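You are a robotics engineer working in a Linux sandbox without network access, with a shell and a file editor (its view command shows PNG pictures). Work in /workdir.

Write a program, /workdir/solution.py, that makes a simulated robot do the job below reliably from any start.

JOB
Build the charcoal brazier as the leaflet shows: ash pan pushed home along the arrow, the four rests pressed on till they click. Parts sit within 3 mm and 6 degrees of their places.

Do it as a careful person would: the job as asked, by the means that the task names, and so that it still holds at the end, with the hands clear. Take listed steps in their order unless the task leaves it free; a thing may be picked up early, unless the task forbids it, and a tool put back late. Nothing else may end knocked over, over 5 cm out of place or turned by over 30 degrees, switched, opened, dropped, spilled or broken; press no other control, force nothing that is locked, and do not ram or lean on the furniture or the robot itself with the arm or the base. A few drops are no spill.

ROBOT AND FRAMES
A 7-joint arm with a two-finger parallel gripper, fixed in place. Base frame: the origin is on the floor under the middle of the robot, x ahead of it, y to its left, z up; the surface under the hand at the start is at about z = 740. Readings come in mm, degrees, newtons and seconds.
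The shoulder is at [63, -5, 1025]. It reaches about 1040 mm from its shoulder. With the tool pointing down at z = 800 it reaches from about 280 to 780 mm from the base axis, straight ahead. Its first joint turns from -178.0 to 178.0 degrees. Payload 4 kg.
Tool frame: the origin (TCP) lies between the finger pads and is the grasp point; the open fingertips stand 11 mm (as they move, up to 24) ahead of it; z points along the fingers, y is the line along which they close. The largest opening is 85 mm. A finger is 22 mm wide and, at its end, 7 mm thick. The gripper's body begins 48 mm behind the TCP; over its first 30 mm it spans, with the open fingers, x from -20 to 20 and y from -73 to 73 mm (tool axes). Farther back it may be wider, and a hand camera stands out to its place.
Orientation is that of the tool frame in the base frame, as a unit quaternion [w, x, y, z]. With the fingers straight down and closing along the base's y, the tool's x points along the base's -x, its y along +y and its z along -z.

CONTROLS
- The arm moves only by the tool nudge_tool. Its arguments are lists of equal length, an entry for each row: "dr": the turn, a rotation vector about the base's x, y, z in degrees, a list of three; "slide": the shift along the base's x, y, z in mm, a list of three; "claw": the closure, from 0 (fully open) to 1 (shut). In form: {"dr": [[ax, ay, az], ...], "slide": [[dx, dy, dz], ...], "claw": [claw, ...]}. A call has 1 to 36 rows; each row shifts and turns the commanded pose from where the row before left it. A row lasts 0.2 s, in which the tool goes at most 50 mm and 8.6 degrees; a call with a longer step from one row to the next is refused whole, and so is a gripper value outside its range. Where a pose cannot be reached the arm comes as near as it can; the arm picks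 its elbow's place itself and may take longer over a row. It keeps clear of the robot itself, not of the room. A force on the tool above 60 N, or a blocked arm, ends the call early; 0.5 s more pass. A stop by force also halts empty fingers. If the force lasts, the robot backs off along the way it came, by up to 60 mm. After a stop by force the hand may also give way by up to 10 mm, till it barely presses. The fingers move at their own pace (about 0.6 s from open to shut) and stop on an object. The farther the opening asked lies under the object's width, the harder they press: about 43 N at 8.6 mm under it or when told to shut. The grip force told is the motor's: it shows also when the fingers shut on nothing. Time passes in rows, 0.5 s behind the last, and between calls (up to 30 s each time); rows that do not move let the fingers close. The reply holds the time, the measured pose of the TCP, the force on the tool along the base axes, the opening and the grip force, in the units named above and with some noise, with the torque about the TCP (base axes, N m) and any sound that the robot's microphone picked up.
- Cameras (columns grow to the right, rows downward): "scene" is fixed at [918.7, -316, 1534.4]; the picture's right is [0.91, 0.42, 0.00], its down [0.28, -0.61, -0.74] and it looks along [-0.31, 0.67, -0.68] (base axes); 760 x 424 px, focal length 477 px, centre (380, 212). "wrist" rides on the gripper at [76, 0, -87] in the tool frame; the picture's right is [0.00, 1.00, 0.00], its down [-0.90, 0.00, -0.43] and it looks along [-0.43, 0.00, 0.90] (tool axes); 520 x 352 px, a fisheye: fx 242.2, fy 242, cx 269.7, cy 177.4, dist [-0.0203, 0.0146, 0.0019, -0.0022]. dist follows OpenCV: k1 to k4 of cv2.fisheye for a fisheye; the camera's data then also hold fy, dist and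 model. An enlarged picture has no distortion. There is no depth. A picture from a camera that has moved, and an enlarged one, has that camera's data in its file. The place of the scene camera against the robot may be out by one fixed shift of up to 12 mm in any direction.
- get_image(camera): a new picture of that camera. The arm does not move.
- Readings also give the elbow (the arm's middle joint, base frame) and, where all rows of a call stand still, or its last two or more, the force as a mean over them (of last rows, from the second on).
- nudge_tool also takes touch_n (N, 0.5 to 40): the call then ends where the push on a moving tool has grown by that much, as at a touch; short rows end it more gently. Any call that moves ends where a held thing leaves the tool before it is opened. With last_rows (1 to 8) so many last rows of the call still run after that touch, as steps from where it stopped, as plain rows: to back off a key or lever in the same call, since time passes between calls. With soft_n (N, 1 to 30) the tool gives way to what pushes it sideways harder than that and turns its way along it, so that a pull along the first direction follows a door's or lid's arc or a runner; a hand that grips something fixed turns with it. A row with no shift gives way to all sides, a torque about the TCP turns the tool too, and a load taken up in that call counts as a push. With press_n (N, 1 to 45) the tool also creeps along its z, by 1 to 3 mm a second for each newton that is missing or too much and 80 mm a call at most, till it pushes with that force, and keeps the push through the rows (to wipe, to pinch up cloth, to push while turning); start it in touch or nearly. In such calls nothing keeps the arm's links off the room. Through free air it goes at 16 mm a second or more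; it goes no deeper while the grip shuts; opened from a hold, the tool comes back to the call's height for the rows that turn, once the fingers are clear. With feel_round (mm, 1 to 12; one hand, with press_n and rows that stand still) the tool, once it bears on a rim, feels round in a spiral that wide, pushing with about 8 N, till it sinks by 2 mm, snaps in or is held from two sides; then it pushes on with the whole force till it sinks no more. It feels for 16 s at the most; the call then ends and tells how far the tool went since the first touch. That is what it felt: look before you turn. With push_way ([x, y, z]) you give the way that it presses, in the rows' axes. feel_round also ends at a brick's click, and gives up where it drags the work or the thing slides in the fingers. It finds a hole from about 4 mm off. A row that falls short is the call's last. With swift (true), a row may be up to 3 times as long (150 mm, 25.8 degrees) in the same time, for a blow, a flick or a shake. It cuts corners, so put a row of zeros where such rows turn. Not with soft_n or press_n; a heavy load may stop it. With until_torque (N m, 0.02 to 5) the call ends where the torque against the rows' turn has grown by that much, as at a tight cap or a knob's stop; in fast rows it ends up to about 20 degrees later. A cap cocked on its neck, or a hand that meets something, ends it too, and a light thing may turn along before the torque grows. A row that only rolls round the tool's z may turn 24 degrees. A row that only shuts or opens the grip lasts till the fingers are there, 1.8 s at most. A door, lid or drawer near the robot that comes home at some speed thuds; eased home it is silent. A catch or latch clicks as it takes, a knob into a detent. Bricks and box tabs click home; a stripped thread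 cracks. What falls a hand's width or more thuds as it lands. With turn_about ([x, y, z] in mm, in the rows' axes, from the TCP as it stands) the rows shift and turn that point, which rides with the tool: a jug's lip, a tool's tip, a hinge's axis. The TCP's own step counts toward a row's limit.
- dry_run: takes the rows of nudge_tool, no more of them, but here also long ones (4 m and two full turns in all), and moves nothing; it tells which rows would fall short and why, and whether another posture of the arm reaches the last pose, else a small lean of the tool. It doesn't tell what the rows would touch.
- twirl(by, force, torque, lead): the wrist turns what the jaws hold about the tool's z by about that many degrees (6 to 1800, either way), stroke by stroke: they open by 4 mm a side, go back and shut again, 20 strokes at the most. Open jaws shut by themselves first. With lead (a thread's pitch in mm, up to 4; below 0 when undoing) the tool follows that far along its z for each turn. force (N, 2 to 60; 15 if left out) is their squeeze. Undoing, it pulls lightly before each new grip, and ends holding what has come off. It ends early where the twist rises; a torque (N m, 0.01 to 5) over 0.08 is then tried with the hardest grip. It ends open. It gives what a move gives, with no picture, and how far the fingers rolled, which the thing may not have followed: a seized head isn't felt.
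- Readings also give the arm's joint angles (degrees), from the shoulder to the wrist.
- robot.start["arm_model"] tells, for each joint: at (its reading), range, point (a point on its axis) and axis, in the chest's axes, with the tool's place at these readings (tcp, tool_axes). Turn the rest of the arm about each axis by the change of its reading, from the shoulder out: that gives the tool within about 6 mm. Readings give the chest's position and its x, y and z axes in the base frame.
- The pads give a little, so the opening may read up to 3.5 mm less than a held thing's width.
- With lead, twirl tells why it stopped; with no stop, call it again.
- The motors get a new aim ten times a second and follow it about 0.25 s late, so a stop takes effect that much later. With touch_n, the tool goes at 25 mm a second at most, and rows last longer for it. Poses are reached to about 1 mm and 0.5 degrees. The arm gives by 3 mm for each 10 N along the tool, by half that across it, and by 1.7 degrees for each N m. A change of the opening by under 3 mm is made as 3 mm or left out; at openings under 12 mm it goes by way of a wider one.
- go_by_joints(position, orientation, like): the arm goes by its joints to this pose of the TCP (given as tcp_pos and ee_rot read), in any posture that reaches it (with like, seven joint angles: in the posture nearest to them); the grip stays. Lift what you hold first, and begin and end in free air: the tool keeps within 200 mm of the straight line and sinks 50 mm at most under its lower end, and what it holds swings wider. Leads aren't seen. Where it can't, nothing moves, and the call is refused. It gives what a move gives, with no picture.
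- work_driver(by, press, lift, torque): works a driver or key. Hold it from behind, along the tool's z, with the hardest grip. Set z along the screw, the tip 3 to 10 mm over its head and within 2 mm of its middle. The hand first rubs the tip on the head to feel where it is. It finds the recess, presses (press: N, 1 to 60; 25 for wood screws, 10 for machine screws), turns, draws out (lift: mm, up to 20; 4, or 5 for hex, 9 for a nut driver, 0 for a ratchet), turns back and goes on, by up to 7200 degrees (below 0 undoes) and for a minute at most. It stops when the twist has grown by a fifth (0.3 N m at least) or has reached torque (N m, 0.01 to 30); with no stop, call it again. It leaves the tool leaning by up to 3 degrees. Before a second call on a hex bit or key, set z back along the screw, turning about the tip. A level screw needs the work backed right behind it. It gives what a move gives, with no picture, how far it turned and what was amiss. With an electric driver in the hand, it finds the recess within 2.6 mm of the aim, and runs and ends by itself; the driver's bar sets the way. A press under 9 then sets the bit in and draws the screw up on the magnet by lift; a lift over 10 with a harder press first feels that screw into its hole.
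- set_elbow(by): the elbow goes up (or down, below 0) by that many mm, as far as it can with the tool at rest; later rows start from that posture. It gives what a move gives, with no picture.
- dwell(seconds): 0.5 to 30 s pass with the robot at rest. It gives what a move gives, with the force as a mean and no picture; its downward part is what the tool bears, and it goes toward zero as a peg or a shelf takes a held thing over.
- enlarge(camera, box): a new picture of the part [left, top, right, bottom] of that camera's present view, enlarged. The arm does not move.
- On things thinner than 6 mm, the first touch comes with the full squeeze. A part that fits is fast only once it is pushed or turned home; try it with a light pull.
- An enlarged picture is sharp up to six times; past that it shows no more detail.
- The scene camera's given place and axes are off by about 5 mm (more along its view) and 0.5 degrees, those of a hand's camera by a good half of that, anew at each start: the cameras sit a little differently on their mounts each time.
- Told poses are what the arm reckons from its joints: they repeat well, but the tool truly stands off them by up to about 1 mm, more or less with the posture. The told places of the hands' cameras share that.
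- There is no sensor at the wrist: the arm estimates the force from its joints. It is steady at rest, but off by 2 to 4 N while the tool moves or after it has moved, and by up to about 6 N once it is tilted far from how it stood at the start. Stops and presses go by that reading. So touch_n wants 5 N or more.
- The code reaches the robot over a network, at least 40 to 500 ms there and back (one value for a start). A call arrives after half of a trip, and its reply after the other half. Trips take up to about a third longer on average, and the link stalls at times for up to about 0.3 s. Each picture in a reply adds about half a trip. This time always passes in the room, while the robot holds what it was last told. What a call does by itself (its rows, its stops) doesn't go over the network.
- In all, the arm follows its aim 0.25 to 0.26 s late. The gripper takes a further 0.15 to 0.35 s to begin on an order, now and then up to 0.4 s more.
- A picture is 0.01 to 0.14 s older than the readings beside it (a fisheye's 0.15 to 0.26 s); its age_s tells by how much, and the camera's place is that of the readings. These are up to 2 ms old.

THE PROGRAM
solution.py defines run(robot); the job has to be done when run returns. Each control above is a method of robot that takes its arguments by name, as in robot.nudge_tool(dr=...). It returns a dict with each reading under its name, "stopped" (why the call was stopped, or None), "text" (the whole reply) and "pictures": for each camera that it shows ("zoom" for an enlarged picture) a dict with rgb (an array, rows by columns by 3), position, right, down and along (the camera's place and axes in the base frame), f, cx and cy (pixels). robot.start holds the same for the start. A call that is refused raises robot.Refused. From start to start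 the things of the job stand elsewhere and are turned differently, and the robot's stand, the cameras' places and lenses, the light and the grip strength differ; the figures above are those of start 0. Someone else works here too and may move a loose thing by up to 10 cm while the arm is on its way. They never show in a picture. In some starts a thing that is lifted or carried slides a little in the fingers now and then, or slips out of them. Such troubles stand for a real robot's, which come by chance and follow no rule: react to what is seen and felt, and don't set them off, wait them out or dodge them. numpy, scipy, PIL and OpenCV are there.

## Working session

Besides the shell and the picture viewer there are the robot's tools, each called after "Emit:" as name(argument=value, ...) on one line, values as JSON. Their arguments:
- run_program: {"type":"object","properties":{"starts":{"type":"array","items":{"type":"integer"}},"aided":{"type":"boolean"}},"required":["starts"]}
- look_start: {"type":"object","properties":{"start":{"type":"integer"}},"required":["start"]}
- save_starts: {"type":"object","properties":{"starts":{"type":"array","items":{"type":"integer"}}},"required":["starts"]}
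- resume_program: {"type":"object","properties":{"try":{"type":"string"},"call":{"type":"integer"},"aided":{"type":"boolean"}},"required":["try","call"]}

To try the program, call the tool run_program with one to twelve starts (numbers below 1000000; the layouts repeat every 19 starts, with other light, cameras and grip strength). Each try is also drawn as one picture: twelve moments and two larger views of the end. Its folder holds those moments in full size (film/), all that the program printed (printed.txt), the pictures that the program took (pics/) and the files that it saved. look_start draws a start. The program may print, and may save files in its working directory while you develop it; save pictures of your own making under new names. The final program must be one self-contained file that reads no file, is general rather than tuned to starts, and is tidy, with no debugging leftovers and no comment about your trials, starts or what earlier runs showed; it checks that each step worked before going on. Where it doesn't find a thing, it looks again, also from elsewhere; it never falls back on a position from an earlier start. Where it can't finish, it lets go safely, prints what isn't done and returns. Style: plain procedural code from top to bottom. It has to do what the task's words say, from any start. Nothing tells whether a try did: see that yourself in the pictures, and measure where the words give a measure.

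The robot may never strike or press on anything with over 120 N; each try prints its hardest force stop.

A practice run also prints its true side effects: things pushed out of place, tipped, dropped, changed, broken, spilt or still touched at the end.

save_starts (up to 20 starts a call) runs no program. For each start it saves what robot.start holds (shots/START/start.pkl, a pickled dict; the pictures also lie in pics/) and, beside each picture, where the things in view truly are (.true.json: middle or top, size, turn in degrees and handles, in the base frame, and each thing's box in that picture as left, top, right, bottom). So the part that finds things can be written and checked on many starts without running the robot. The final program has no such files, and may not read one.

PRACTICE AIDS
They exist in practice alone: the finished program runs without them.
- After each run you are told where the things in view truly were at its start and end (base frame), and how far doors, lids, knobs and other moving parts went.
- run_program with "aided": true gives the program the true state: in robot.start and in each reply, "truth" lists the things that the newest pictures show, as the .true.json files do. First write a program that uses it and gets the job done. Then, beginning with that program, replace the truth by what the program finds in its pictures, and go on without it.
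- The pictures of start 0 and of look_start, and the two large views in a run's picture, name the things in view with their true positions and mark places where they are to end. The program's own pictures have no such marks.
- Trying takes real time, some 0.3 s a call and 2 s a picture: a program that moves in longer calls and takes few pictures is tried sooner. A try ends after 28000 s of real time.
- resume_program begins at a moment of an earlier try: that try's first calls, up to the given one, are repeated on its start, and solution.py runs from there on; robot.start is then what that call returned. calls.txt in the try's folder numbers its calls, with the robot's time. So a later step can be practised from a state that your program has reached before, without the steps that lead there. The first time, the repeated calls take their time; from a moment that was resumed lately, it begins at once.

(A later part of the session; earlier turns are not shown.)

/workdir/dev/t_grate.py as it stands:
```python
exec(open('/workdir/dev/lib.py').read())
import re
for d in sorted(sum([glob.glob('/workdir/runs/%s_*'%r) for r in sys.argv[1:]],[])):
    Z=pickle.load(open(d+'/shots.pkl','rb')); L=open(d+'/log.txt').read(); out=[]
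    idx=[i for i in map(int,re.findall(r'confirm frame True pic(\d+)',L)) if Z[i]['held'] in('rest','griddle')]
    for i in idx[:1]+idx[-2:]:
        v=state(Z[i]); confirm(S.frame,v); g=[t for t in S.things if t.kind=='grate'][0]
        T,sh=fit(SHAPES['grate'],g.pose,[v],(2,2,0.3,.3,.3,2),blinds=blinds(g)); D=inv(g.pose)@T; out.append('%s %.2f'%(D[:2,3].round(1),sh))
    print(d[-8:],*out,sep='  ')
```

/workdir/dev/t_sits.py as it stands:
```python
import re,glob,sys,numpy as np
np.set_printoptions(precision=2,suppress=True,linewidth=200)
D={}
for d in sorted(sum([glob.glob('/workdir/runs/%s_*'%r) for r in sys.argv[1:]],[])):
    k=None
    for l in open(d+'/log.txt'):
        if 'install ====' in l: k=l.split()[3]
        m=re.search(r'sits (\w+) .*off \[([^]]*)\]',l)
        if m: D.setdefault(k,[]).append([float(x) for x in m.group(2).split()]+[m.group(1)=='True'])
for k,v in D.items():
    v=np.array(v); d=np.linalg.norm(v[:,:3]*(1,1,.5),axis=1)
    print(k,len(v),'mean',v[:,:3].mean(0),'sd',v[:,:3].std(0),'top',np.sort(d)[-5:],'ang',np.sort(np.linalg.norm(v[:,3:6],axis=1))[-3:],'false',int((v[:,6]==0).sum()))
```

```bash
cd /workdir && cat dev/p7_job.py
```

```text
# ---------------------------------------------------------------- taking, holding and letting go

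def grasp(thing, grip):
    """Closes the fingers on a thing. Tells whether it has: it may have been moved since it was seen."""
    S.last_grip, kind, before = grip, thing.kind, thing.pose
    jaws(grip.opening)
    travel(thing.pose @ flat(0, 0, 50) @ grip.pose)
    view = picture(put(thing.pose, 1.3 * SHAPES["rack" if thing.state == "racked" else kind].bounds))
    if thing.state == "loose" and not spot(thing, [view], surroundings(thing, 30)):
        thing.upset = True
        seek(thing)
        return False
    if thing.state != "loose" and not confirm(thing, view):
        thing.lost = thing.pose if thing.state == "astray" else None
        raise Trouble(f"the {kind} is not where it was left")
    distance, angle = apart(before, thing.pose)
    if distance > 10 or angle > 8 or thing.kind != kind:
        return False
    aim(thing.pose @ flat(0, 0, 40) @ grip.pose)
    if feel(thing.pose @ grip.pose) > 3:
        raise Trouble(f"the fingers met something beside the {kind}")
    close_on(thing, grip)
    return True


def close_on(thing, grip):
    jaws(0)
    if not grip.width - min(3.5, 0.6 * grip.width) < S.gap < grip.width + 3:
        raise Trouble(f"the fingers have not closed on the {thing.kind}")
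    S.held, S.width, S.clicked, thing.lost = thing, S.gap, False, None
    S.grip = S.taken = inv(grip.pose)


def held_bounds():
    return put(S.tool @ S.taken, SHAPES[S.held.kind].bounds)


def measure_grip(view=None):
    """Measures how the held part sits in the fingers. Tells whether it is still about where it was taken."""
    m, T = SHAPES[S.held.kind], S.tool @ S.taken
    view = view or picture(held_bounds())
    pitch = 0.15 if S.held.kind in FACES else 1     # a panel is seen edge on, so its pitch and height hardly show
    slight, far = (1.5, 0.7, 1.5, 1, 2 * pitch, 1), (5, 1, 6, 3, 9 * pitch ** 2, 3)
    results = [fit(m, T, [view], spread, axes=S.tool) for spread in (slight, far)]
    slid = results[1][1] > results[0][1] + 0.1
    T, share = results[slid]
    if share < {"wall": 0.35, "front": 0.35, "griddle": 0.56}.get(S.held.kind, 0.5):
        return False
    S.grip = inv(S.tool) @ T
    S.taken = S.grip if slid else S.taken
    return True


def gauge(view=None):
    if not measure_grip(view):
        raise Trouble(f"the {S.held.kind} has slid too far in the fingers")


def let_go():
    """Opens the fingers and takes them up and off what they held."""
    S.held = None
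    jaws(S.last_grip.opening)
    move([tucked(raised(S.tool, 55))], 80)


def set_down(goal):
    """Lowers the held thing to a pose on the table, and lets go of it where it comes to stand."""
    thing, end = S.held, goal @ inv(S.grip)
    hop(raised(end, 30))
    short = feel(raised(end, -1))
    if thing.kind == "toppled rest" and tilt_of(goal) > 80:
        thing.kind, goal = "rest", goal @ ON_ITS_SIDE
    level = abs(goal[2, 3] - TABLE) + tilt_of(goal) < 0.5
    thing.state, thing.lost = ("loose", None) if level and short < 14 else ("astray", goal)
    set_pose(thing, goal)
    let_go()


def swing_down(goal):
    """Stands the griddle, which hangs from its handle, on its far edge, and lowers it round that edge towards a pose."""
    end, side = goal @ inv(S.taken), np.sign(inv(S.taken)[0, 3])
    hinge = goal @ flat(-99 * side, 0, 0)
    swings = [hinge @ pose(turn=(0, -a * side, 0)) @ inv(hinge) for a in (75, 60, 45, 30, 15)]
    way = [shifted(end, (T @ end - end)[:3, 3] + (0, 0, 10)) for T in swings]
    S.grip = inv(way[0]) @ swings[0] @ goal
    start = tucked(raised(way[0], 20))
    travel(start)
    S.grip, inward = S.taken, (start - way[0])[:3, 3] * (1, 1, 0)
    move([shifted(T, share * inward) for T, share in zip(way, (1, 1, 1, 0.5, 0))], 50)


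def put_in_rack(goal):
    """Stands the held panel in its slot of the rack."""
    panel, stand = S.held, inv(S.rack.pose) @ goal
    travel(overhead(goal @ inv(S.grip)))
    view = picture(put(S.rack.pose, SHAPES["rack"].bounds))
    confirm(S.rack, view)
    gauge()
    for aside in (0, 1.3, -1.3, 2.6, -2.6, 3.9, -3.9):
        end = S.rack.pose @ stand @ flat(0, aside, 0) @ inv(S.grip)
        move([raised(end, 35)], 60)
        if feel(raised(end, -1)) < 14:
            panel.state, panel.pose = "racked", S.rack.pose @ stand
            return let_go()
    raise Trouble(f"the {panel.kind} does not go into the rack")


def carry(thing, plan):
    """Lifts a thing to another place on the table, or a panel into the rack."""
    if grasp(thing, plan.grip):
        move([raised(S.tool, 30)], 60)
        gauge()
        (put_in_rack if thing.kind in FACES else set_down)(plan.way[0])


def slide(thing, plan):
    """Grips a thing that is too heavy or too far away to be lifted, and slides it over the table."""
    if not grasp(thing, plan.grip):
        return
    for P in plan.way[::-1]:
        stopped = follow([P @ plan.grip.pose], 25, touch_n=28)
        if stopped or S.gap > S.width + 2.5:    # it has begun to twist out of the fingers
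            break
    set_pose(thing, flat(*(S.tool @ S.grip)[:2, 3], TABLE, yaw_of(S.tool @ S.grip)))
    let_go()
    seek(thing)
    if stopped:
        raise Trouble(f"the {thing.kind} does not slide")


def drag(thing, plan):
    """Presses the shut fingers on a fallen part and drags it along."""
    jaws(0)
    travel(raised(plan.tool, 25))
    feel(raised(plan.tool, -25), 10)
    press(12)
    way = plan.shift * min(1, 190 / np.linalg.norm(plan.shift))
    thing.lost = shifted(plan.goal, way - plan.shift)
    follow([shifted(S.tool, way)], 35, press_n=12, push_way=[0, 0, -1])
    move([raised(S.tool, 40)], 20)


def scoop(panel, plan):
    """Gets a finger under an edge of a lying panel, raises that edge, grips it and stands the panel in the rack."""
    S.last_grip, before = plan.grip, panel.pose
    jaws(plan.grip.opening)
    if not confirm(panel, look_from_above(put(before, SHAPES[panel.kind].middle), 110, 300)) or apart(before, panel.pose)[0] > 5:
        panel.lost = panel.pose
        return
    _, outside, entry, *way = plan.path
    travel(outside)
    aim(outside)
    panel.lost = panel.pose
    if feel(entry, 10) > 3:
        raise Trouble(f"the finger does not get under the {panel.kind}")
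    move(way, 30)
    close_on(panel, plan.grip)
    put_in_rack(plan.way[0])


def shift(thing, plan):
    """Moves a thing as planned, once the plan's way is free."""
    if plan.blockers:
        make_room(plan, plan.way[0] if thing is S.frame else S.frame.pose)
    else:
        plan.act(thing, plan)


def make_room(plan, frame):
    """Sets aside a thing that is in the way of a plan, to where it won't be in the pan's way into the frame either."""
    thing = plan.blockers[0]
    sweep = plan.sweep + [(SHAPES["pan"], [frame @ P for P in PAN_WAY])] * (thing.kind != "pan")
    review(thing.pose[:3, 3], thing)
    aside = plan_elsewhere(thing, sweep=sweep)
    if aside.blockers:
        thing.stuck = True
        raise Trouble(f"the {thing.kind} can't be set aside")
    aside.act(thing, aside)


# ---------------------------------------------------------------- putting parts on the frame

def lookout(top):
    """A tool pose near top from which the brazier shows well past the held part."""
    m = brazier()
    points = put(S.frame.pose, m.points[::4])
    options = []
    for d in [np.zeros(3)] + [r * heading(a) for r in (90, 170) for a in range(0, 360, 45)]:
        T = tucked(shifted(top, d))
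        shown = share_in_view(points, T, [(m, S.frame.pose), (SHAPES[S.held.kind], T @ S.grip)])
        options.append((min(shown, 0.25) - np.linalg.norm(d) / 2500, T))
    return max(options, key=lambda option: option[0])[1]


def measure_frame(place):
    """Brings the held part near a place on the frame, and measures where the frame stands."""
    for _ in range(4):
        travel(lookout(overhead(S.frame.pose @ place @ inv(S.grip))))
        if S.held.kind == "griddle":    # it swings down if it slides
            gauge()
        view = picture(put(S.frame.pose, brazier().bounds))
        if confirm(S.frame, view):
            return
        if not spot(S.frame, [view], surroundings(S.frame, 110)):
            seek(S.frame)
    raise Trouble("the frame can't be made out")


def line_up(place):
    """Brings the held part over a place on the frame, measuring both. Gives the tool's pose with the part there."""
    measure_frame(place)
    travel(overhead(S.frame.pose @ place @ inv(S.grip)))
    gauge()
    goal = S.frame.pose @ place @ inv(S.grip)
    entry = raised(goal, max(25, 136 - place[2, 3]))
    if strain([entry, goal]) == np.inf or in_the_way(hand_shape(round(S.gap)), [entry, goal], others(), 0):
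        raise Trouble(f"the {S.held.kind} sits badly in the fingers")
    aim(entry)
    return goal


def lower_in(site):
    """Lowers a panel, the bowl, the grate or the griddle into its place. Tells whether it went all the way."""
    goal = line_up(site)
    if S.held.kind in ("grate", "griddle") and feel(raised(goal, 18)) < 3:  # nothing centres these two: look again
        view = picture(np.vstack([put(S.frame.pose @ flat(0, 0, 60), SHAPES["bowl"].bounds), held_bounds()]))
        gauge(view)
        confirm(S.frame, view, spread=(2, 2, 0, 0, 0, 0.3))
        goal = S.frame.pose @ site @ inv(S.grip)
        aim(raised(goal, 18))
    return feel(raised(goal, -3)) < (22 if S.held.kind in FACES else 7)


def find_pin(site):
    """Measures the held rest and its pin in one picture. Gives the tool's pose with the rest on the pin."""
    goal = S.frame.pose @ site @ inv(S.grip)
    travel(tucked(overhead(shifted(goal, -30 * heading(bearing(goal[:3, 0]))))))
    pin = raised(S.frame.pose @ site, -site[2, 3])
    view = picture(np.vstack([held_bounds(), put(pin, 1.05 * PIN.bounds)]))
    gauge(view)
    steps = np.arange(-3, 4, 1.5)
    results = [fit(PIN, shifted(pin, d), [view], (0.7, 0.7, 0, 0, 0, 0), blinds=[(SHAPES["rest"], S.tool @ S.grip)])
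               for d in box(steps, steps, (0,))]
    seen, share = max(results, key=lambda result: result[1] - 0.03 * apart(pin, result[0])[0])
    return raised(seen if share > 0.5 else pin, site[2, 3]) @ inv(S.grip)


def press_on(site):
    """Sets a rest on its pin and presses it. Tells whether it is on the pin."""
    measure_frame(site)
    goal = find_pin(site)
    aim(raised(goal, 30))
    if 7 < feel(goal) < 19:     # it stands on the pin's tip
        press(30, feel_round=4)
    if way_left(goal)[2] > -7 and not S.clicked:
        press(34)
    return way_left(goal)[2] > -7


def push_down(rest):
    """Presses on the top of a rest that has slid in the fingers instead of clicking."""
    jaws(0)
    on_top = shifted(S.tool, put(rest.pose, (0, 0, 31)) - put(S.tool, (0, 0, fingertip(0))))
    aim(raised(on_top, 14))
    if feel(raised(on_top, -1)) < 9:
        press(45)
    move([raised(S.tool, 30)], 80)


def slide_in(site):
    """Slides the pan through the front till the fingers are near it. Tells whether it got so far."""
    if feel(line_up(PAN_WAY[0])) > 3:
        raise Trouble("something is in the pan's way")
    gauge()
    first, last = (S.frame.pose @ P @ inv(S.grip) for P in (PAN_WAY[0], PAN_WAY[-1]))
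    aim(first)
    if feel(last, 9) > 4:
        move([first], 60)
        return False
    feel(raised(last, -4))
    return True


def push_home(pan, site):
    """Pushes the pan by its knob along the arrow."""
    push = next((P for P in PUSHES if push_fits(P, S.frame.pose, others(pan))), None)
    if push is None:
        raise Trouble("the pan's knob can't be reached")
    out = (inv(S.frame.pose) @ pan.pose)[1, 3] - site[1, 3]
    start, end = (S.frame.pose @ site @ flat(0, y, 0) @ push for y in (out - 9, 3))
    jaws(0)
    travel(raised(start, 40))
    if feel(start) > 3:
        raise Trouble("something is behind the pan's knob")
    feel(end, 10)
    move([S.tool @ inv(push) @ flat(0, -12, 0) @ push], 40)
    pan.pose = S.frame.pose @ site


def sits(part, site):
    """Looks at a part that was put on the frame, and tells whether it is at its site."""
    across = (S.frame.pose @ site)[:3, 1] * (part.kind in FACES)    # a panel's height shows only from the side
    aside = -150 * across * np.sign(across @ (part.pose[:3, 3] - SHOULDER))
    for _ in range(3):
        middle = put(S.frame.pose, (0, -95, 0) if part.kind == "pan" else 0.5 * site[:3, 3])
        view = look_from_above(middle, 150, 330, aside=aside)
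        if confirm(S.frame, view):
            break
        seek(S.frame)
    spread = (2, 2, 1.5, 1, 1, 2 * bool(PERIOD[part.kind]))
    T, share = fit(SHAPES[part.kind], part.pose, [view], spread, blinds=blinds(part))
    if share > 0.35:
        part.pose = T
    off = inv(S.frame.pose @ site) @ T
    distance = np.linalg.norm(off[:3, 3] * (1, 1, 0.5 if part.kind in LEEWAY else 1))
    return share > 0.35 and distance < LEEWAY.get(part.kind, 4) + 0.4 * part.tries and np.linalg.norm(turn_of(off)) < 5


def still_in_place():
    """Looks whether the parts with the most play have been jolted. Those that have are no longer counted as built."""
    parts = [t for t in built() if t.kind in ("pan", "grate")]
    for part in parts:
        if sits(part, part.site):
            part.pose = S.frame.pose @ part.site
        else:
            part.state = "astray"
    return all(part.state == "built" for part in parts)


def fetch(kind, site):
    """Takes the handiest part of a kind. Gives its site, or None if something else had to be done first."""
    sites = alike(kind, site)
    ways = [way_to(kind, s, S.frame.pose) for s in sites]

    def effort(part, T):
        plan = best_plan(part, T, ways)
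        return plan.cost if plan else np.inf

    def handy(T):
        plan = best_plan(part, shifted(T, 10 * heading(bearing(T[:3, 3] - SHOULDER))), ways)
        return plan and not plan.blockers

    def takeable(T):
        return effort(part, T) < np.inf or (kind == "wall" and effort(part, T @ UPSIDE_DOWN) < np.inf)

    parts = [t for t in S.things if t.kind == kind and t.state != "built"]
    for t in parts:
        if kind == "wall" and t.upset and effort(t, t.pose @ UPSIDE_DOWN) < effort(t, t.pose):
            t.pose = t.pose @ UPSIDE_DOWN
    part = min(parts, key=lambda t: min(effort(t, t.pose), 1000) - 100 * (t.state == "astray"))
    if kind == "pan":
        review(put(S.frame.pose, PAN_WAY[0][:3, 3]))
    if part.state == "loose":
        review(part.pose[:3, 3], part)
    if part.kind != kind:
        return None
    plan = best_plan(part, part.pose, ways)
    if not plan and part.state == "racked":
        raise Trouble(f"the {kind} can't be brought to the frame")
    if not plan:
        shift(part, plan_rerack(part, takeable) if kind in FACES else plan_elsewhere(part, handy))
    elif plan.blockers:
        make_room(plan, S.frame.pose)
    elif grasp(part, plan.grip):
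        move([raised(S.tool, 30)], 60)
        gauge()
        return next(s for s, way in zip(sites, ways) if way is plan.way)
    return None


def landed(kind, site):
    """A part that has fallen into its site, or a pan that only needs pushing; and that site, turned as the part is."""
    for part, turned in product(S.things, alike(kind, site)):
        if (part.kind, part.state) == (kind, "astray") and (part.upset or kind == "pan"):
            off = inv(S.frame.pose @ turned) @ part.pose
            off[1, 3] -= np.clip(off[1, 3], -75, 0) * (kind == "pan")
            if np.linalg.norm(off[:3, 3]) < 7 and np.linalg.norm(turn_of(off)) < (18 if kind == "rest" else 6):
                return part, turned
    return None, site


def install(kind, site):
    """One attempt at a step of the leaflet, or at what has to come first."""
    straighten()
    for thing in S.things:
        if thing.lost is not None:
            find_fallen(thing)
    if not built() and not workable(S.frame.pose):
        review(S.frame.pose[:3, 3], S.frame)
        return shift(S.frame, plan_frame())
    rest = next((t for t in S.things if t.kind == "toppled rest"), None)
    if rest and kind == "rest":
        return shift(rest, plan_righting(rest, rest.pose) or plan_elsewhere(rest, lambda T: plan_righting(rest, T)))
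    if kind == "griddle" and any((t.kind, t.state) == (kind, "loose") for t in S.things) and not still_in_place():
        return
    S.clicked = False
    part, site = landed(kind, site)
    if not part:
        site = fetch(kind, site)
        if site is None:
            return
        seat = {"pan": slide_in, "rest": press_on}.get(kind, lower_in)
        if not any(seat(site) for _ in range(3)):
            raise Trouble(f"the {kind} does not go into its place")
        part = S.held
        part.pose, part.state = S.tool @ S.grip if kind == "pan" else S.frame.pose @ site, "astray"
        let_go()
    if kind == "pan":
        push_home(part, site)
    if kind == "rest" and not S.clicked:
        push_down(part)
    if (kind == "rest" and S.clicked) or sits(part, site):
        part.state, part.site, part.pose = "built", site, S.frame.pose @ site
    part.tries, part.upset = part.tries + 1, False


def recover():
    """Puts back what is held, and takes the open hand up."""
    if S.held and S.held.kind in FACES:
        put_in_rack(min(stands(S.held), key=lambda T: strain([T @ inv(S.grip)]) + 9 * (T @ inv(S.grip))[2, 2]))
    elif S.held:
        goal = S.held.pose if S.held.state == "loose" else free_place()
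        if S.held.kind == "griddle" and not measure_grip():
            swing_down(goal)
        set_down(goal)
    elif S.last_grip and S.gap < S.last_grip.opening - 4:
        jaws(S.last_grip.opening)
    rise()


def steps_left():
    """The numbers of the leaflet's steps that are not done."""
    return [k for k, (_, site) in enumerate(STEPS) if not any(apart(t.site, site)[0] < 1 for t in built())]


def build():
    """Works through the leaflet. A step is repeated till it is done, with a recovery after each trouble."""
    patience, troubled = [36] * len(STEPS), False
    while steps_left():
        step = steps_left()[0]
        if patience[step] <= 0:
            raise Trouble(f"the {STEPS[step][0]} can't be put in its place")
        patience[step] -= 1
        try:
            if troubled:
                recover()
            troubled = False
            install(*STEPS[step])
        except (Trouble, S.robot.Refused) as trouble:
            print("Trying again:", trouble)
            troubled = True
            patience[step] -= 2
            if S.last_grip:
                S.last_grip.cost += 0.5     # another grip may do better


def run(robot):
    S.robot, S.claw, S.last_grip, S.clicked = robot, 1.0, None, False
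    S.things, S.frame, S.rack, S.held = [], None, None, None
    note(robot.start)
    S.lens = robot.start["pictures"]["wrist"]
    S.home, S.mount = S.tool, mount_of(S.lens, S.tool)
    try:
        take_stock()
        build()
        print("The brazier is built.")
    except (Trouble, robot.Refused) as trouble:
        print(f"Stopped: {trouble}. Not done:", ", ".join(STEPS[k][0] for k in steps_left()))
    try:
        recover()
    except (Trouble, robot.Refused) as trouble:
        print("The hand could not be taken clear:", trouble)
```

```bash
cd /workdir && export OMP_NUM_THREADS=1 && python dev/t_sits.py 063 && python dev/t_grate.py 063; cat dev/p4_motion.py
```

```text
wall 24 mean [-0.07  0.22  1.32] sd [0.45 0.49 0.67] top [1.26 1.27 1.32 1.38 1.44] ang [0.62 0.71 0.88] false 0
front 8 mean [-0.11  0.11  1.38] sd [0.27 0.88 0.44] top [1.11 1.18 1.34 1.58 1.67] ang [0.41 0.45 0.81] false 0
pan 8 mean [-0.1   0.11 -0.66] sd [0.82 0.44 1.  ] top [0.92 1.21 1.27 1.53 1.64] ang [1.5  1.59 1.66] false 0
bowl 8 mean [-0.11  0.16 -0.39] sd [0.56 0.73 0.14] top [0.81 0.88 0.96 1.25 1.41] ang [0.17 0.22 0.33] false 0
grate 8 mean [0.04 0.24 0.38] sd [0.3  0.58 0.75] top [0.46 0.78 0.91 0.92 1.52] ang [0.55 0.57 0.61] false 0
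griddle 26 mean [-0.04  0.23  0.11] sd [0.82 0.78 0.59] top [1.7  1.88 2.06 2.11 2.42] ang [0.81 1.03 1.36] false 0
start124  [-0.1  1.8] 0.84  [-0.1  0.9] 0.94  [0. 0.] 0.00
start125  [-0.4 -0.7] 0.70  [0.7 0.7] 0.77  [-0. -0.] 0.00
start126  [-0.7  0.1] 0.92  [-0.2  0.5] 0.86  [0. 0.] 0.00
start127  [-0.4 -0.7] 0.84  [-0.3 -0.6] 0.96  [0. 0.] 0.00
start128  [1. 0.] 0.89  [-0.4  0.5] 0.95  [0. 0.] 0.00
start129  [-0.6 -5.6] 0.85  [0.4 0.3] 0.99  [-0. -0.] 0.00
start130  [0.6 1.9] 0.84  [0.8 1.5] 0.96  [ 0. -0.] 0.00
start131  [-0.2 -0.1] 0.78  [-0.3 -1.7] 0.93  [0. 0.] 0.00
# ---------------------------------------------------------------- what the arm can reach, and what is in its way

def polar(T):
    """Azimuth and radius round the arm's base, height, the hand's twist against the azimuth, and its lean."""
    out = T[:3, 3] - SHOULDER
    upright = T @ np.diag([1.0, -1.0, -1.0, 1.0])
    yaw = yaw_of(upright)
    lean = turn_of(flat(0, 0, 0, -yaw) @ upright)
    return np.array([bearing(out), np.hypot(*out[:2]), T[2, 3], wrap(yaw - bearing(out)), *lean[:2]])


def unpolar(v):
    p = SHOULDER + v[1] * heading(v[0])
    return flat(p[0], p[1], v[2], v[0] + v[3]) @ pose(turn=(v[4], v[5], 0)) @ np.diag([1.0, -1.0, -1.0, 1.0])


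def wrist_of(T):
    return T[..., :3, 3] - WRIST * T[..., :3, 2] - SHOULDER


def stretch(T):
    """How far the wrist is from the shoulder at tool poses; infinite where the arm can't take a pose.

    Poses at which the upper arm would lean back count as such: the shoulder flips over there.
    """
    x, y, z = np.moveaxis(wrist_of(T), -1, 0)
    out, span = np.hypot(x, y), np.sqrt(x * x + y * y + z * z)
    upper, fore = (np.arctan2(z, out) + side * np.arccos(np.clip((span ** 2 + a * a - b * b) / (2 * span * a), -1, 1))
                   for side, a, b in ((1, UPPER_ARM, FOREARM), (-1, FOREARM, UPPER_ARM)))
    straight = (x * T[..., 0, 2] + y * T[..., 1, 2]) / out * np.cos(fore) + T[..., 2, 2] * np.sin(fore)
    off_base = np.linalg.norm(T[..., :2, 3] - SHOULDER[:2], axis=-1)
    return np.where((258 < span) & (span < REACH) & (upper < 1.52) & (off_base > 225) & (straight > -0.4), span, np.inf)


def strain(tools):
    """How awkward rows of tool poses are; infinite if one is out of reach or twists the wrist too far."""
    tools = np.asarray(tools)
    twist = abs(wrap(bearing(tools[..., :3, 1]) + 90 - bearing(wrist_of(tools)))).max(-1)
    return np.maximum(0, stretch(tools).max(-1) - 680) / 20 + np.where(twist < 155, (twist / 130) ** 4, np.inf)


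def others(*left_out):
    return [t for t in S.things if t is not S.held and t not in left_out]


def in_the_way(m, poses, things, margin):
    """The things that a shape comes too near at any of the poses."""
    return [t for t in things if touching(m, poses, SHAPES[t.kind], t.pose, margin)]


def grounded(m, poses):
    """At which of the poses a shape goes into the table, or into the plate that the arm stands on."""
    points = put(poses, m.skin)
    over_table, over_plate = put(inv(S.edge), points)[..., 1] > -3, (abs(points[..., :2]) < (200, 250)).all(2)
    return ((points[..., 2] < TABLE) & (over_table | over_plate)).any(1)


def burden():
    """The hand and what it holds, as shapes with their poses in the tool's axes."""
    return [(hand_shape(round(S.gap)), np.eye(4))] + ([(SHAPES[S.held.kind], S.grip)] if S.held else [])


def headroom():
    """The height at which things are carried over all else but the leaflet."""
    return max([put(t.pose, SHAPES[t.kind].bounds)[:, 2].max() for t in others() if t.kind != "leaflet"] + [TABLE + 126]) + 20


def overhead(T):
    lowest = min(put(T @ G, m.skin)[:, 2].min() for m, G in burden())
    return raised(T, max(0, headroom() - lowest))


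def tucked(T):
    """The nearest pose, further in or out, that is within reach and clear of the leaflet."""
    outward = heading(bearing(T[:3, 3] - SHOULDER))
    tall = [t for t in S.things if t.kind == "leaflet"]
    for d in sorted(range(-400, 250, 8), key=abs):
        U = shifted(T, d * outward)
        if stretch(U) < np.inf and not any(in_the_way(m, [U @ G], tall, 12) for m, G in burden()):
            return U
    return T


# ---------------------------------------------------------------- moving the arm

def note(reply):
    """Takes in the readings of a reply. Tells why its call was stopped, if it was."""
    w, x, y, z = reply["ee_rot"]
    S.reply = reply
    S.tool = pose(reply["tcp_pos"], Rotation.from_quat([x, y, z, w]).as_rotvec(degrees=True))
    S.gap = reply["finger_gap"]
    S.clicked = S.clicked or "snap" in str(reply.get("heard"))
    if S.held and S.gap < 1:
        thing, S.held = S.held, None
        thing.lost = S.tool @ S.grip
        raise Trouble(f"the {thing.kind} has left the fingers")
    if S.held and S.gap < S.width - 1.5:    # the fingers are closing further, maybe on nothing
        S.width = S.gap
        note(S.robot.dwell(seconds=0.5))
    return reply.get("stopped")


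def between(A, B, t):
    T = pose(turn=t * turn_of(B @ inv(A))) @ A
    T[:3, 3] = A[:3, 3] + t * (B[:3, 3] - A[:3, 3])
    return T


def follow(path, speed=200.0, **options):
    """Moves the tool through the poses of path, easing in and out. Tells why it was stopped, if it was."""
    path = [S.tool] + list(path)
    steps = [apart(A, B) for A, B in zip(path, path[1:])]
    clock = np.r_[0, np.cumsum([max(d / speed, a / 40, 1e-6) for d, a in steps])] / ROW_TIME
    calls = int(np.ceil(clock[-1] / 29))
    span = clock[-1] / calls
    easing = [0.3, 0.65] if speed > 60 and span > 2 else []
    pace = np.array(easing + [1.0] * int(np.ceil(span - 2 * sum(easing))) + easing[::-1])
    for call in range(calls):
        last, slide, dr = S.tool, [], []
        for t in span * (call + np.cumsum(pace) / pace.sum()):
            k = min(np.searchsorted(clock, t) - 1, len(steps) - 1)
            T = between(path[k], path[k + 1], (t - clock[k]) / (clock[k + 1] - clock[k]))
            d, w = T[:3, 3] - last[:3, 3], turn_of(T @ inv(last))
            share = 1 / max(1, np.linalg.norm(d) / 49, np.linalg.norm(w) / 8.4)
            slide.append((d * share).tolist())
            dr.append((w * share).tolist())
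            last = between(last, T, share)
        stopped = note(S.robot.nudge_tool(dr=dr, slide=slide, claw=[S.claw] * len(dr), **options))
        if stopped:
            break
    return stopped


def move(path, speed=200.0):
    stopped = follow(path, speed)
    if stopped and "left the tool" in stopped and not S.held:   # the arm has felt the last thing it touched go
        stopped = follow(path[np.argmin([apart(S.tool, T)[0] for T in path]):], speed)
    if stopped:
        raise Trouble(f"a move was stopped: {stopped}")


def way_left(T):
    """The shift that brings the held part, or else the TCP, to where it is at a pose of the tool.

    It is given in whole mm, since the arm goes by those.
    """
    point = S.grip[:3, 3] if S.held else np.zeros(3)
    return np.rint(put(T, point) - put(S.tool, point))


def aim(T):
    """Takes out what is left of the way to a pose."""
    if apart(S.tool, T)[1] > 0.7:
        move([T], 60)
    if way_left(T).any():
        move([shifted(S.tool, way_left(T))], 60)
    if np.linalg.norm(way_left(T)) > 3 or apart(S.tool, T)[1] > 2:
        raise Trouble("a pose was not reached")


def rise():
    """Goes straight up till the hand and what it holds are above the things on the table."""
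    height = overhead(S.tool)[2, 3] - S.tool[2, 3]
    if height > 3:
        move([tucked(raised(S.tool, h)) for h in np.linspace(0, height, int(height / 25) + 2)[1:]], 150)


def travel(goal):
    """Takes the hand up, round the arm's base and down to a pose."""
    rise()
    top = overhead(goal)
    a, b = polar(S.tool), polar(top)
    bend, roll = S.reply["joint angles"][5:]
    a[3] = roll + wrap(a[3] - roll) if bend > 0 else a[3]
    count = int(abs((b - a) / (5, 40, 40, 10, 10, 10)).max()) + 2
    move([tucked(overhead(unpolar(a + (b - a) * t))) for t in np.linspace(0, 1, count)[1:]], 230)
    height = top[2, 3] - goal[2, 3]
    if height > 3 or apart(S.tool, goal)[0] > 6:
        move([tucked(raised(goal, h)) for h in np.linspace(height, 0, int(height / 25) + 2)[1:-1]] + [goal], 120)


def hop(goal):
    """Goes straight to a pose if it is near and the way is free, else over the things."""
    way = [between(S.tool, goal, t) for t in np.linspace(0, 1, 12)[1:]]
    swept = [(m, [T @ G for T in way]) for m, G in burden()]
    lowest = min(put(T, m.skin)[:, 2].min() for m, poses in swept for T in poses)
    if (apart(S.tool, goal)[0] < 200 and strain(way) < np.inf and lowest > TABLE + 10
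            and not any(in_the_way(m, poses, others(), 10) for m, poses in swept)):
        move(way, 100)
    else:
        travel(goal)


def straighten():
    """Brings the arm back into line when its elbow has swung aside or its wrist has flipped over."""
    az, joints = bearing(wrist_of(S.tool)), S.reply["joint angles"]
    if abs(joints[0] - az) > 35 or joints[5] < 0:
        twist = np.clip(polar(S.tool)[3], -140, 140)
        T = tool_at(SHOULDER + 440 * heading(az) + (0, 0, 40), az + twist)
        travel(T)
        x, y, z, w = Rotation.from_matrix(T[:3, :3]).as_quat()
        note(S.robot.go_by_joints(position=T[:3, 3].tolist(), orientation=[w, x, y, z], like=[az, 12, 0, 88, 0, 80, twist]))


def feel(goal, force=13.0, speed=25.0):
    """Shifts straight to a pose unless something is met, and tells how far short of it the tool has ended."""
    way = way_left(goal)
    end = shifted(S.tool, way)
    follow([end], speed, touch_n=force)
    return float((end[:3, 3] - S.tool[:3, 3]) @ unit(way))


def press(force, **options):
    still = [[0, 0, 0]] * 10
    note(S.robot.nudge_tool(dr=still, slide=still, claw=[S.claw] * 10, press_n=force, push_way=[0, 0, -1], **options))


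def jaws(gap):
    S.claw = float(np.clip(1 - gap / 85, 0, 1))
    note(S.robot.nudge_tool(dr=[[0, 0, 0]], slide=[[0, 0, 0]], claw=[S.claw]))
```

```bash
cd /workdir && cat dev/p5_look.py
```

```text
# ---------------------------------------------------------------- knowing where the things are
# A thing is "fixed", "racked" (a panel in the rack), "loose" (level on the table), "astray" (lying anyhow) or "built".
# While it has to be looked for again, its "lost" is the pose near which it should be.

def add_thing(kind, T, state):
    S.things.append(Thing(kind=kind, pose=T, state=state, site=None, stuck=False, lost=None, upset=False,
                          tries=0, searches=0))
    return S.things[-1]


def blinds(*left_out):
    held = [(SHAPES[S.held.kind], S.tool @ S.grip)] if S.held else []
    return held + [(SHAPES[t.kind], t.pose) for t in others(*left_out)]


def built():
    return [t for t in S.things if t.state == "built"]


def brazier():
    """The frame and all that is built on it, as one shape."""
    m = shape()
    add_shape(m, SHAPES["frame"], np.eye(4))
    for part in built():
        add_shape(m, SHAPES[part.kind], part.site, edges=part.kind != "grate")  # the grate has too much play to go by
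    m.paints = [] if len(built()) > 4 else SHAPES["frame"].paints
    return m


def share_in_view(points, tool, covers):
    """The share of the points that the camera sees from a tool pose, past some shapes."""
    uv, eye = fisheye(points, tool), put(tool, S.mount[:3, 3])
    seen = (uv > (60, 0)).all(1) & (uv < np.array(S.lens["rgb"].shape[1::-1]) - (60, 0)).all(1)
    for m, T in [(finger_shape(round(S.gap)), tool), *covers]:
        seen[seen] = ~hidden(points[seen], eye, m, T)
    return seen.mean()


def look_from_above(p, radius, height, twist=None, aside=(0, 0, 0)):
    """A picture of the table round p, from over it or over a point aside of it, with the fingers out of the way."""
    az = bearing(p - SHOULDER)
    twist = np.clip(S.reply["joint angles"][6], -110, 110) if twist is None else twist
    for back in [*sorted(range(-200, 700, 20), key=abs), 0]:
        d = aside - back * heading(az)
        slant = np.degrees(np.arctan2(np.linalg.norm(d), height)) * unit(np.cross((0, 0, 1), d))
        T = pose(turn=slant) @ tool_at((0, 0, 0), az + twist, 10)
        T = shifted(T, (*p[:2], TABLE + height) + d - put(T, S.mount[:3, 3]))
        if stretch(T) < REACH - 10:
            break
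    travel(tucked(overhead(T)))
    return picture(np.vstack([circle((*p[:2], z), radius) for z in (TABLE, max(TABLE, p[2]) + 60)]))


def survey(twist, shift=0):
    """Pictures of all of the table that the arm can reach."""
    azimuths = sorted(np.arange(-48, 81, 32) + shift, reverse=bool(polar(S.tool)[0] > 16))
    return [look_from_above(SHOULDER + 590 * heading(az), 380, 500, twist) for az in azimuths]


def find(kind, views, top, known, m=None, guess=None):
    """Where a kind of thing shows best in a top view, apart from the known things, and the share of its edges that do.

    The share is 0 if the thing doesn't show. At a guess that the search doesn't bear out, it has to show more clearly.
    """
    m, least = m or SHAPES[kind], LEAST_SCORE[kind]
    covers = [(SHAPES[t.kind], t.pose) for t in known]
    level = [(SHAPES[t.kind], t.pose) for t in known if t.state != "astray"]
    peaks = [(score, T) for score, T in search(kind, m, top) if score > least
             and not any(hidden(put(T, [(0, 0, -1)]), put(T, (0, 0, 2000)), *other)[0] for other in level)][:4]
    starts = [(score, T @ P) for score, T in peaks if score > peaks[0][0] - 0.3 for P in MIX_UPS.get(kind, [np.eye(4)])]
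    if guess is not None:
        starts.append((max([least] + [score for score, T in peaks if apart(T, guess)[0] < 20]), guess))
    results = [(0, 0, None)]
    for score, start in starts:
        turn = {"rest": 0, "toppled rest": 9}.get(kind, 3)
        T, share = fit(m, start, views, (2.5, 2.5, 0, 0, 0, turn), blinds=covers)
        results.append((score + 2 * share, share * (share > LEAST_SHARE[kind] + 0.25 * (score == least)), T))
    _, share, T = max(results, key=lambda result: result[0])
    return T, share


def calibrate(frame_pose):
    """Finds how the camera really sits on the hand, from three looks at the frame. Gives the frame's pose."""
    side = np.sign(S.reply["joint angles"][6]) or 1
    views = [look_from_above(frame_pose[:3, 3], 140, height, twist * side)
             for twist, height in ((115, 300), (0, 350), (-115, 300))]
    m = SHAPES["frame"]
    for _, T in search("frame", m, top_view(views, frame_pose[:2, 3], 270))[:2]:
        S.mount = mount_of(S.lens, S.home)
        T, _ = fit(m, T, views, (3, 3, 0, 0, 0, 2), trim=(3.5, 3.5, 3.5, 0.3, 0.3, 0.3))
        T, share = fit(m, T, views, (1, 1, 0, 0, 0, 0.5), trim=(1, 1, 1, 0.2, 0.2, 0.2))
        if share > 0.55:
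            return T
    S.mount = mount_of(S.lens, S.home)
    raise Trouble("the looks at the frame don't agree")


def add_panels(rack, views):
    """Adds the rack's four panels, of which the reddest is the front."""
    S.rack, redness = rack, []
    for slot in SLOTS:
        points = put(rack.pose @ slot, box(range(-60, 61, 10), (0,), (70, 82)))
        redness.append(sum(sample(view.colours["red"] + 1, project(view, points[None])[0]).sum() for view in views))
    for k, slot in enumerate(SLOTS):
        add_thing("front" if k == np.argmax(redness) else "wall", rack.pose @ slot, "racked").site = slot


def take_stock():
    """Looks over the table till the frame and all the other things are found."""
    side = np.sign(S.reply["joint angles"][6]) or 1
    missing = ["bowl", "griddle", "pan", "rack", "grate", "rest", "rest", "rest", "rest", "leaflet"]
    for twist, shift in ((90 * side, 0), (-90 * side, 16), (0, -16)):
        straighten()
        views = survey(twist, shift)
        if not S.frame:
            T, share = find("frame", views, top_view(views, *WHOLE_TABLE), [])
            try:
                S.frame = share and add_thing("frame", calibrate(T), "loose")
            except Trouble:
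                continue
        top = top_view(views, *WHOLE_TABLE)
        for kind in missing[:] if S.frame else []:
            T, share = find(kind, views, top, S.things, rack_shape(True) if kind == "rack" else None)
            if share:
                missing.remove(kind)
                add_thing(kind, T, "fixed" if kind in ("rack", "leaflet") else "loose")
                if kind == "rack":
                    add_panels(S.things[-1], views)
        if S.frame and set(missing) <= {"leaflet"}:
            S.edge = find_edge(views)
            S.table = table_area()
            return
    raise Trouble("not found: " + ", ".join(missing if S.frame else ["frame"]))


def find_edge(views):
    """The table's near edge: the clearest line, square with the rack, between the rack and the robot."""
    middle = flat(*np.mean([t.pose[:2, 3] for t in S.things], 0), TABLE, yaw_of(S.rack.pose))
    axes = min((middle @ R for R in QUARTERS), key=lambda A: put(inv(A), SHOULDER)[1])
    rack = put(inv(axes) @ S.rack.pose, SHAPES["rack"].bounds)[:, 1].min()
    results = [fit(EDGE, axes @ flat(0, y, 0), views, (0, 3, 0, 0, 0, 0.3), blinds=blinds())
               for y in np.arange(rack - 10, put(inv(axes), SHOULDER)[1] + 120, -10)]
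    return max(results, key=lambda result: result[1])[0]


def table_area():
    """A rectangle that is safely on the table: square with its edge, and round all the things."""
    feet = np.vstack([footprint(t.kind, t.pose) for t in S.things])
    return feet.min(0), feet.max(0)


def footprint(kind, T):
    """The points at which a thing touches the table, in the axes of the table's edge."""
    skin = put(T, SHAPES[kind].skin)
    return put(inv(S.edge), skin[skin[:, 2] < TABLE + 1])[:, :2]


def set_pose(thing, T):
    """Notes a thing's pose; the parts put on the frame and the panels in the rack go with it."""
    change, thing.pose = T @ inv(thing.pose), T
    for t in S.things:
        on_frame = t.state == "built" or (t.state == "astray" and not t.upset)
        if (thing is S.frame and on_frame) or (thing is S.rack and t.state == "racked"):
            t.pose = change @ t.pose


def whole(thing):
    """A thing's shape, and the things that it is made of."""
    return (brazier(), [thing, *built()]) if thing is S.frame else (SHAPES[thing.kind], [thing])


def confirm(thing, *views, spread=None):
    """Corrects a thing's pose by pictures. Tells whether it is still about there."""
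    thing = S.rack if thing.state == "racked" else thing
    m, members = whole(thing)
    usual = (2, 2, 2, 2, 2, 2) if thing.state == "astray" else (3, 3, 0, 0, 0, 2 * bool(PERIOD[thing.kind]))
    T, share = fit(m, thing.pose, views, spread or usual, blinds=blinds(*members))
    if share > LEAST_SHARE[thing.kind] + 0.1:
        set_pose(thing, T)
    return share > LEAST_SHARE[thing.kind] + 0.1


def spot(thing, views, area):
    """Searches pictures for a thing on the table; a rest that was upset may have toppled. Tells whether it was found."""
    m, members = whole(thing)
    top = top_view(views, *area)
    forms = {kind: SHAPES[kind] for kind in RESTS} if thing.kind in RESTS and thing.upset else {thing.kind: m}
    results = [(*find(kind, views, top, others(*members), m, thing.pose), kind) for kind, m in forms.items()]
    loyalty = 1.25 if len(views) == 1 else 1    # one picture has to be clear about it before a rest changes its form
    T, share, kind = max(results, key=lambda result: result[1] * (loyalty if result[2] == thing.kind else 1))
    if share:
        thing.kind, thing.state = kind, "loose"
        set_pose(thing, flat(*T[:3, 3], yaw_of(thing.pose) + wrap(yaw_of(T) - yaw_of(thing.pose), PERIOD[kind] or 1e-6)))
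    return share > 0


def surroundings(thing, radius):
    return thing.pose[:2, 3], radius + 40 + np.linalg.norm(SHAPES[thing.kind].bounds[:, :2], axis=1).max()


def refind(thing, *views):
    """Measures a thing in pictures, or else searches them for it. Tells whether it shows."""
    return confirm(thing, *views) or spot(thing, views, surroundings(thing, 110))


def seek(thing):
    """Looks for a thing that is not where it was: near there from two sides, then all over the table."""
    for twist in (None, -100 * (np.sign(S.reply["joint angles"][6]) or 1)):
        if spot(thing, [look_from_above(thing.pose[:3, 3], 240, 420, twist)], surroundings(thing, 170)):
            return
    if not spot(thing, survey(90, 8), WHOLE_TABLE):
        raise Trouble(f"the {thing.kind} is not to be found")


def review(p, *needed):
    """Looks at the table round p, and brings what is known of the loose things there up to date."""
    view = look_from_above(p, 230, 380)
    lost = []
    for t in others():
        if t.state == "loose" and np.linalg.norm((t.pose[:3, 3] - p)[:2]) < 260:
            shown = share_in_view(put(t.pose, SHAPES[t.kind].points[::5]), S.tool, blinds(*whole(t)[1]))
            if (shown > 0.75 or t in needed) and not confirm(t, view):
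                lost.append(t)
    for t in lost:
        if not spot(t, [view], surroundings(t, 130)):
            seek(t)


def look_round(p, radius, height, first):
    """Three pictures of the table round p from different sides."""
    az = bearing(p - SHOULDER) + first
    return [look_from_above(p, radius, height, aside=140 * heading(az + a)) for a in (0, 120, 240)]


def find_fallen(thing):
    """Looks for a part that may have fallen, first from afar and then from close by, and notes how it lies."""
    kind = "rest" if thing.kind in RESTS else thing.kind
    m = FACES.get(kind) or SHAPES[kind]
    attitudes = [np.eye(4)] + [ON_ITS_FACE] * (kind in ("rest", *FACES)) + [ON_ITS_SIDE] * (kind in FACES)
    guesses = [thing.pose, thing.lost] + [S.frame.pose @ site for name, site in STEPS if name == kind]
    if kind in FACES:
        guesses += [S.rack.pose @ slot @ flat(x, 0, 0) for slot in SLOTS for x in range(-48, 49, 16)]
    thing.searches += 1
    p = put(thing.lost, m.middle)
    views = look_round(np.r_[p[:2], TABLE], 230, 380, 60 + 40 * thing.searches)
    frame_hidden = np.linalg.norm((p - S.frame.pose[:3, 3])[:2]) < 260 and not refind(S.frame, *views)
    for t in others(thing):
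        t.upset = t.upset or np.linalg.norm((p - t.pose[:3, 3])[:2]) < 200
    thing.upset, was, below = True, thing.pose, flat(*p[:2], TABLE, yaw_of(thing.lost))
    thing.pose = below
    if kind == "rest" and thing.searches % 2 and spot(thing, views, surroundings(thing, 170)):
        T = thing.pose if thing.kind == kind else thing.pose @ ON_ITS_SIDE
    else:
        T = locate(m, attitudes, p, 55 if thing.searches % 2 else 100, views, blinds(thing), guesses)
    thing.kind, thing.pose = kind, T
    close = look_round(put(T, m.middle), 25 + m.high[0] * 1.3, 280, 40 * thing.searches)
    T = locate(m, attitudes, put(T, m.middle), 10, close + views * (kind != "rest"), blinds(thing), [T, *guesses])
    T, share = fit(m, T, close, (1, 1, 1, 1, 1, 1), blinds=blinds(thing))
    thing.pose = was
    if share > 0.5:
        settle(thing, T)
        if frame_hidden:
            refind(S.frame, *views, *close)
        review(put(T, m.middle))
    elif kind in FACES:
        raise Trouble(f"the {kind} is not to be found")
    else:
        thing.pose = below
        if not spot(thing, views + close, surroundings(thing, 170)):
            seek(thing)
    thing.lost, thing.searches = None, 0


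def settle(thing, T):
    """Notes a fallen part's pose; of those that look the same, the one that stands most upright."""
    if thing.kind in FACES:
        T = T @ UPSIDE_DOWN if thing.kind == "wall" and T[2, 2] < 0 else T
        T = T @ flat(0, 0, 0, 180) if T[2, 1] < 0 else T
        if thing.state == "racked" and np.linalg.norm((T - thing.pose)[:3, 3]) < 4 and tilt_of(T) < 5:
            return
    elif thing.kind == "rest" and tilt_of(T) > 40:
        thing.kind, T = "toppled rest", T @ flat(0, 0, 0, bearing(-T[2, :2])) @ inv(ON_ITS_SIDE)
    air = put(T, SHAPES[thing.kind].skin)[:, 2].min() - TABLE
    T = raised(T, -air) if air < 4 else T
    level = thing.kind not in FACES and air < 4 and tilt_of(T) < (12 if thing.kind in RESTS else 3)
    thing.pose, thing.state = (laid_flat(thing.kind, T), "loose") if level else (T, "astray")


def laid_flat(kind, T):
    """The pose in which a part would lie on the table, straight below a pose."""
    attitude = ON_ITS_FACE if kind in FACES else np.eye(4)
    low = flat(0, 0, TABLE, yaw_of(T @ inv(attitude))) @ attitude
    return shifted(low, (put(T, SHAPES[kind].middle) - put(low, SHAPES[kind].middle)) * (1, 1, 0))
```

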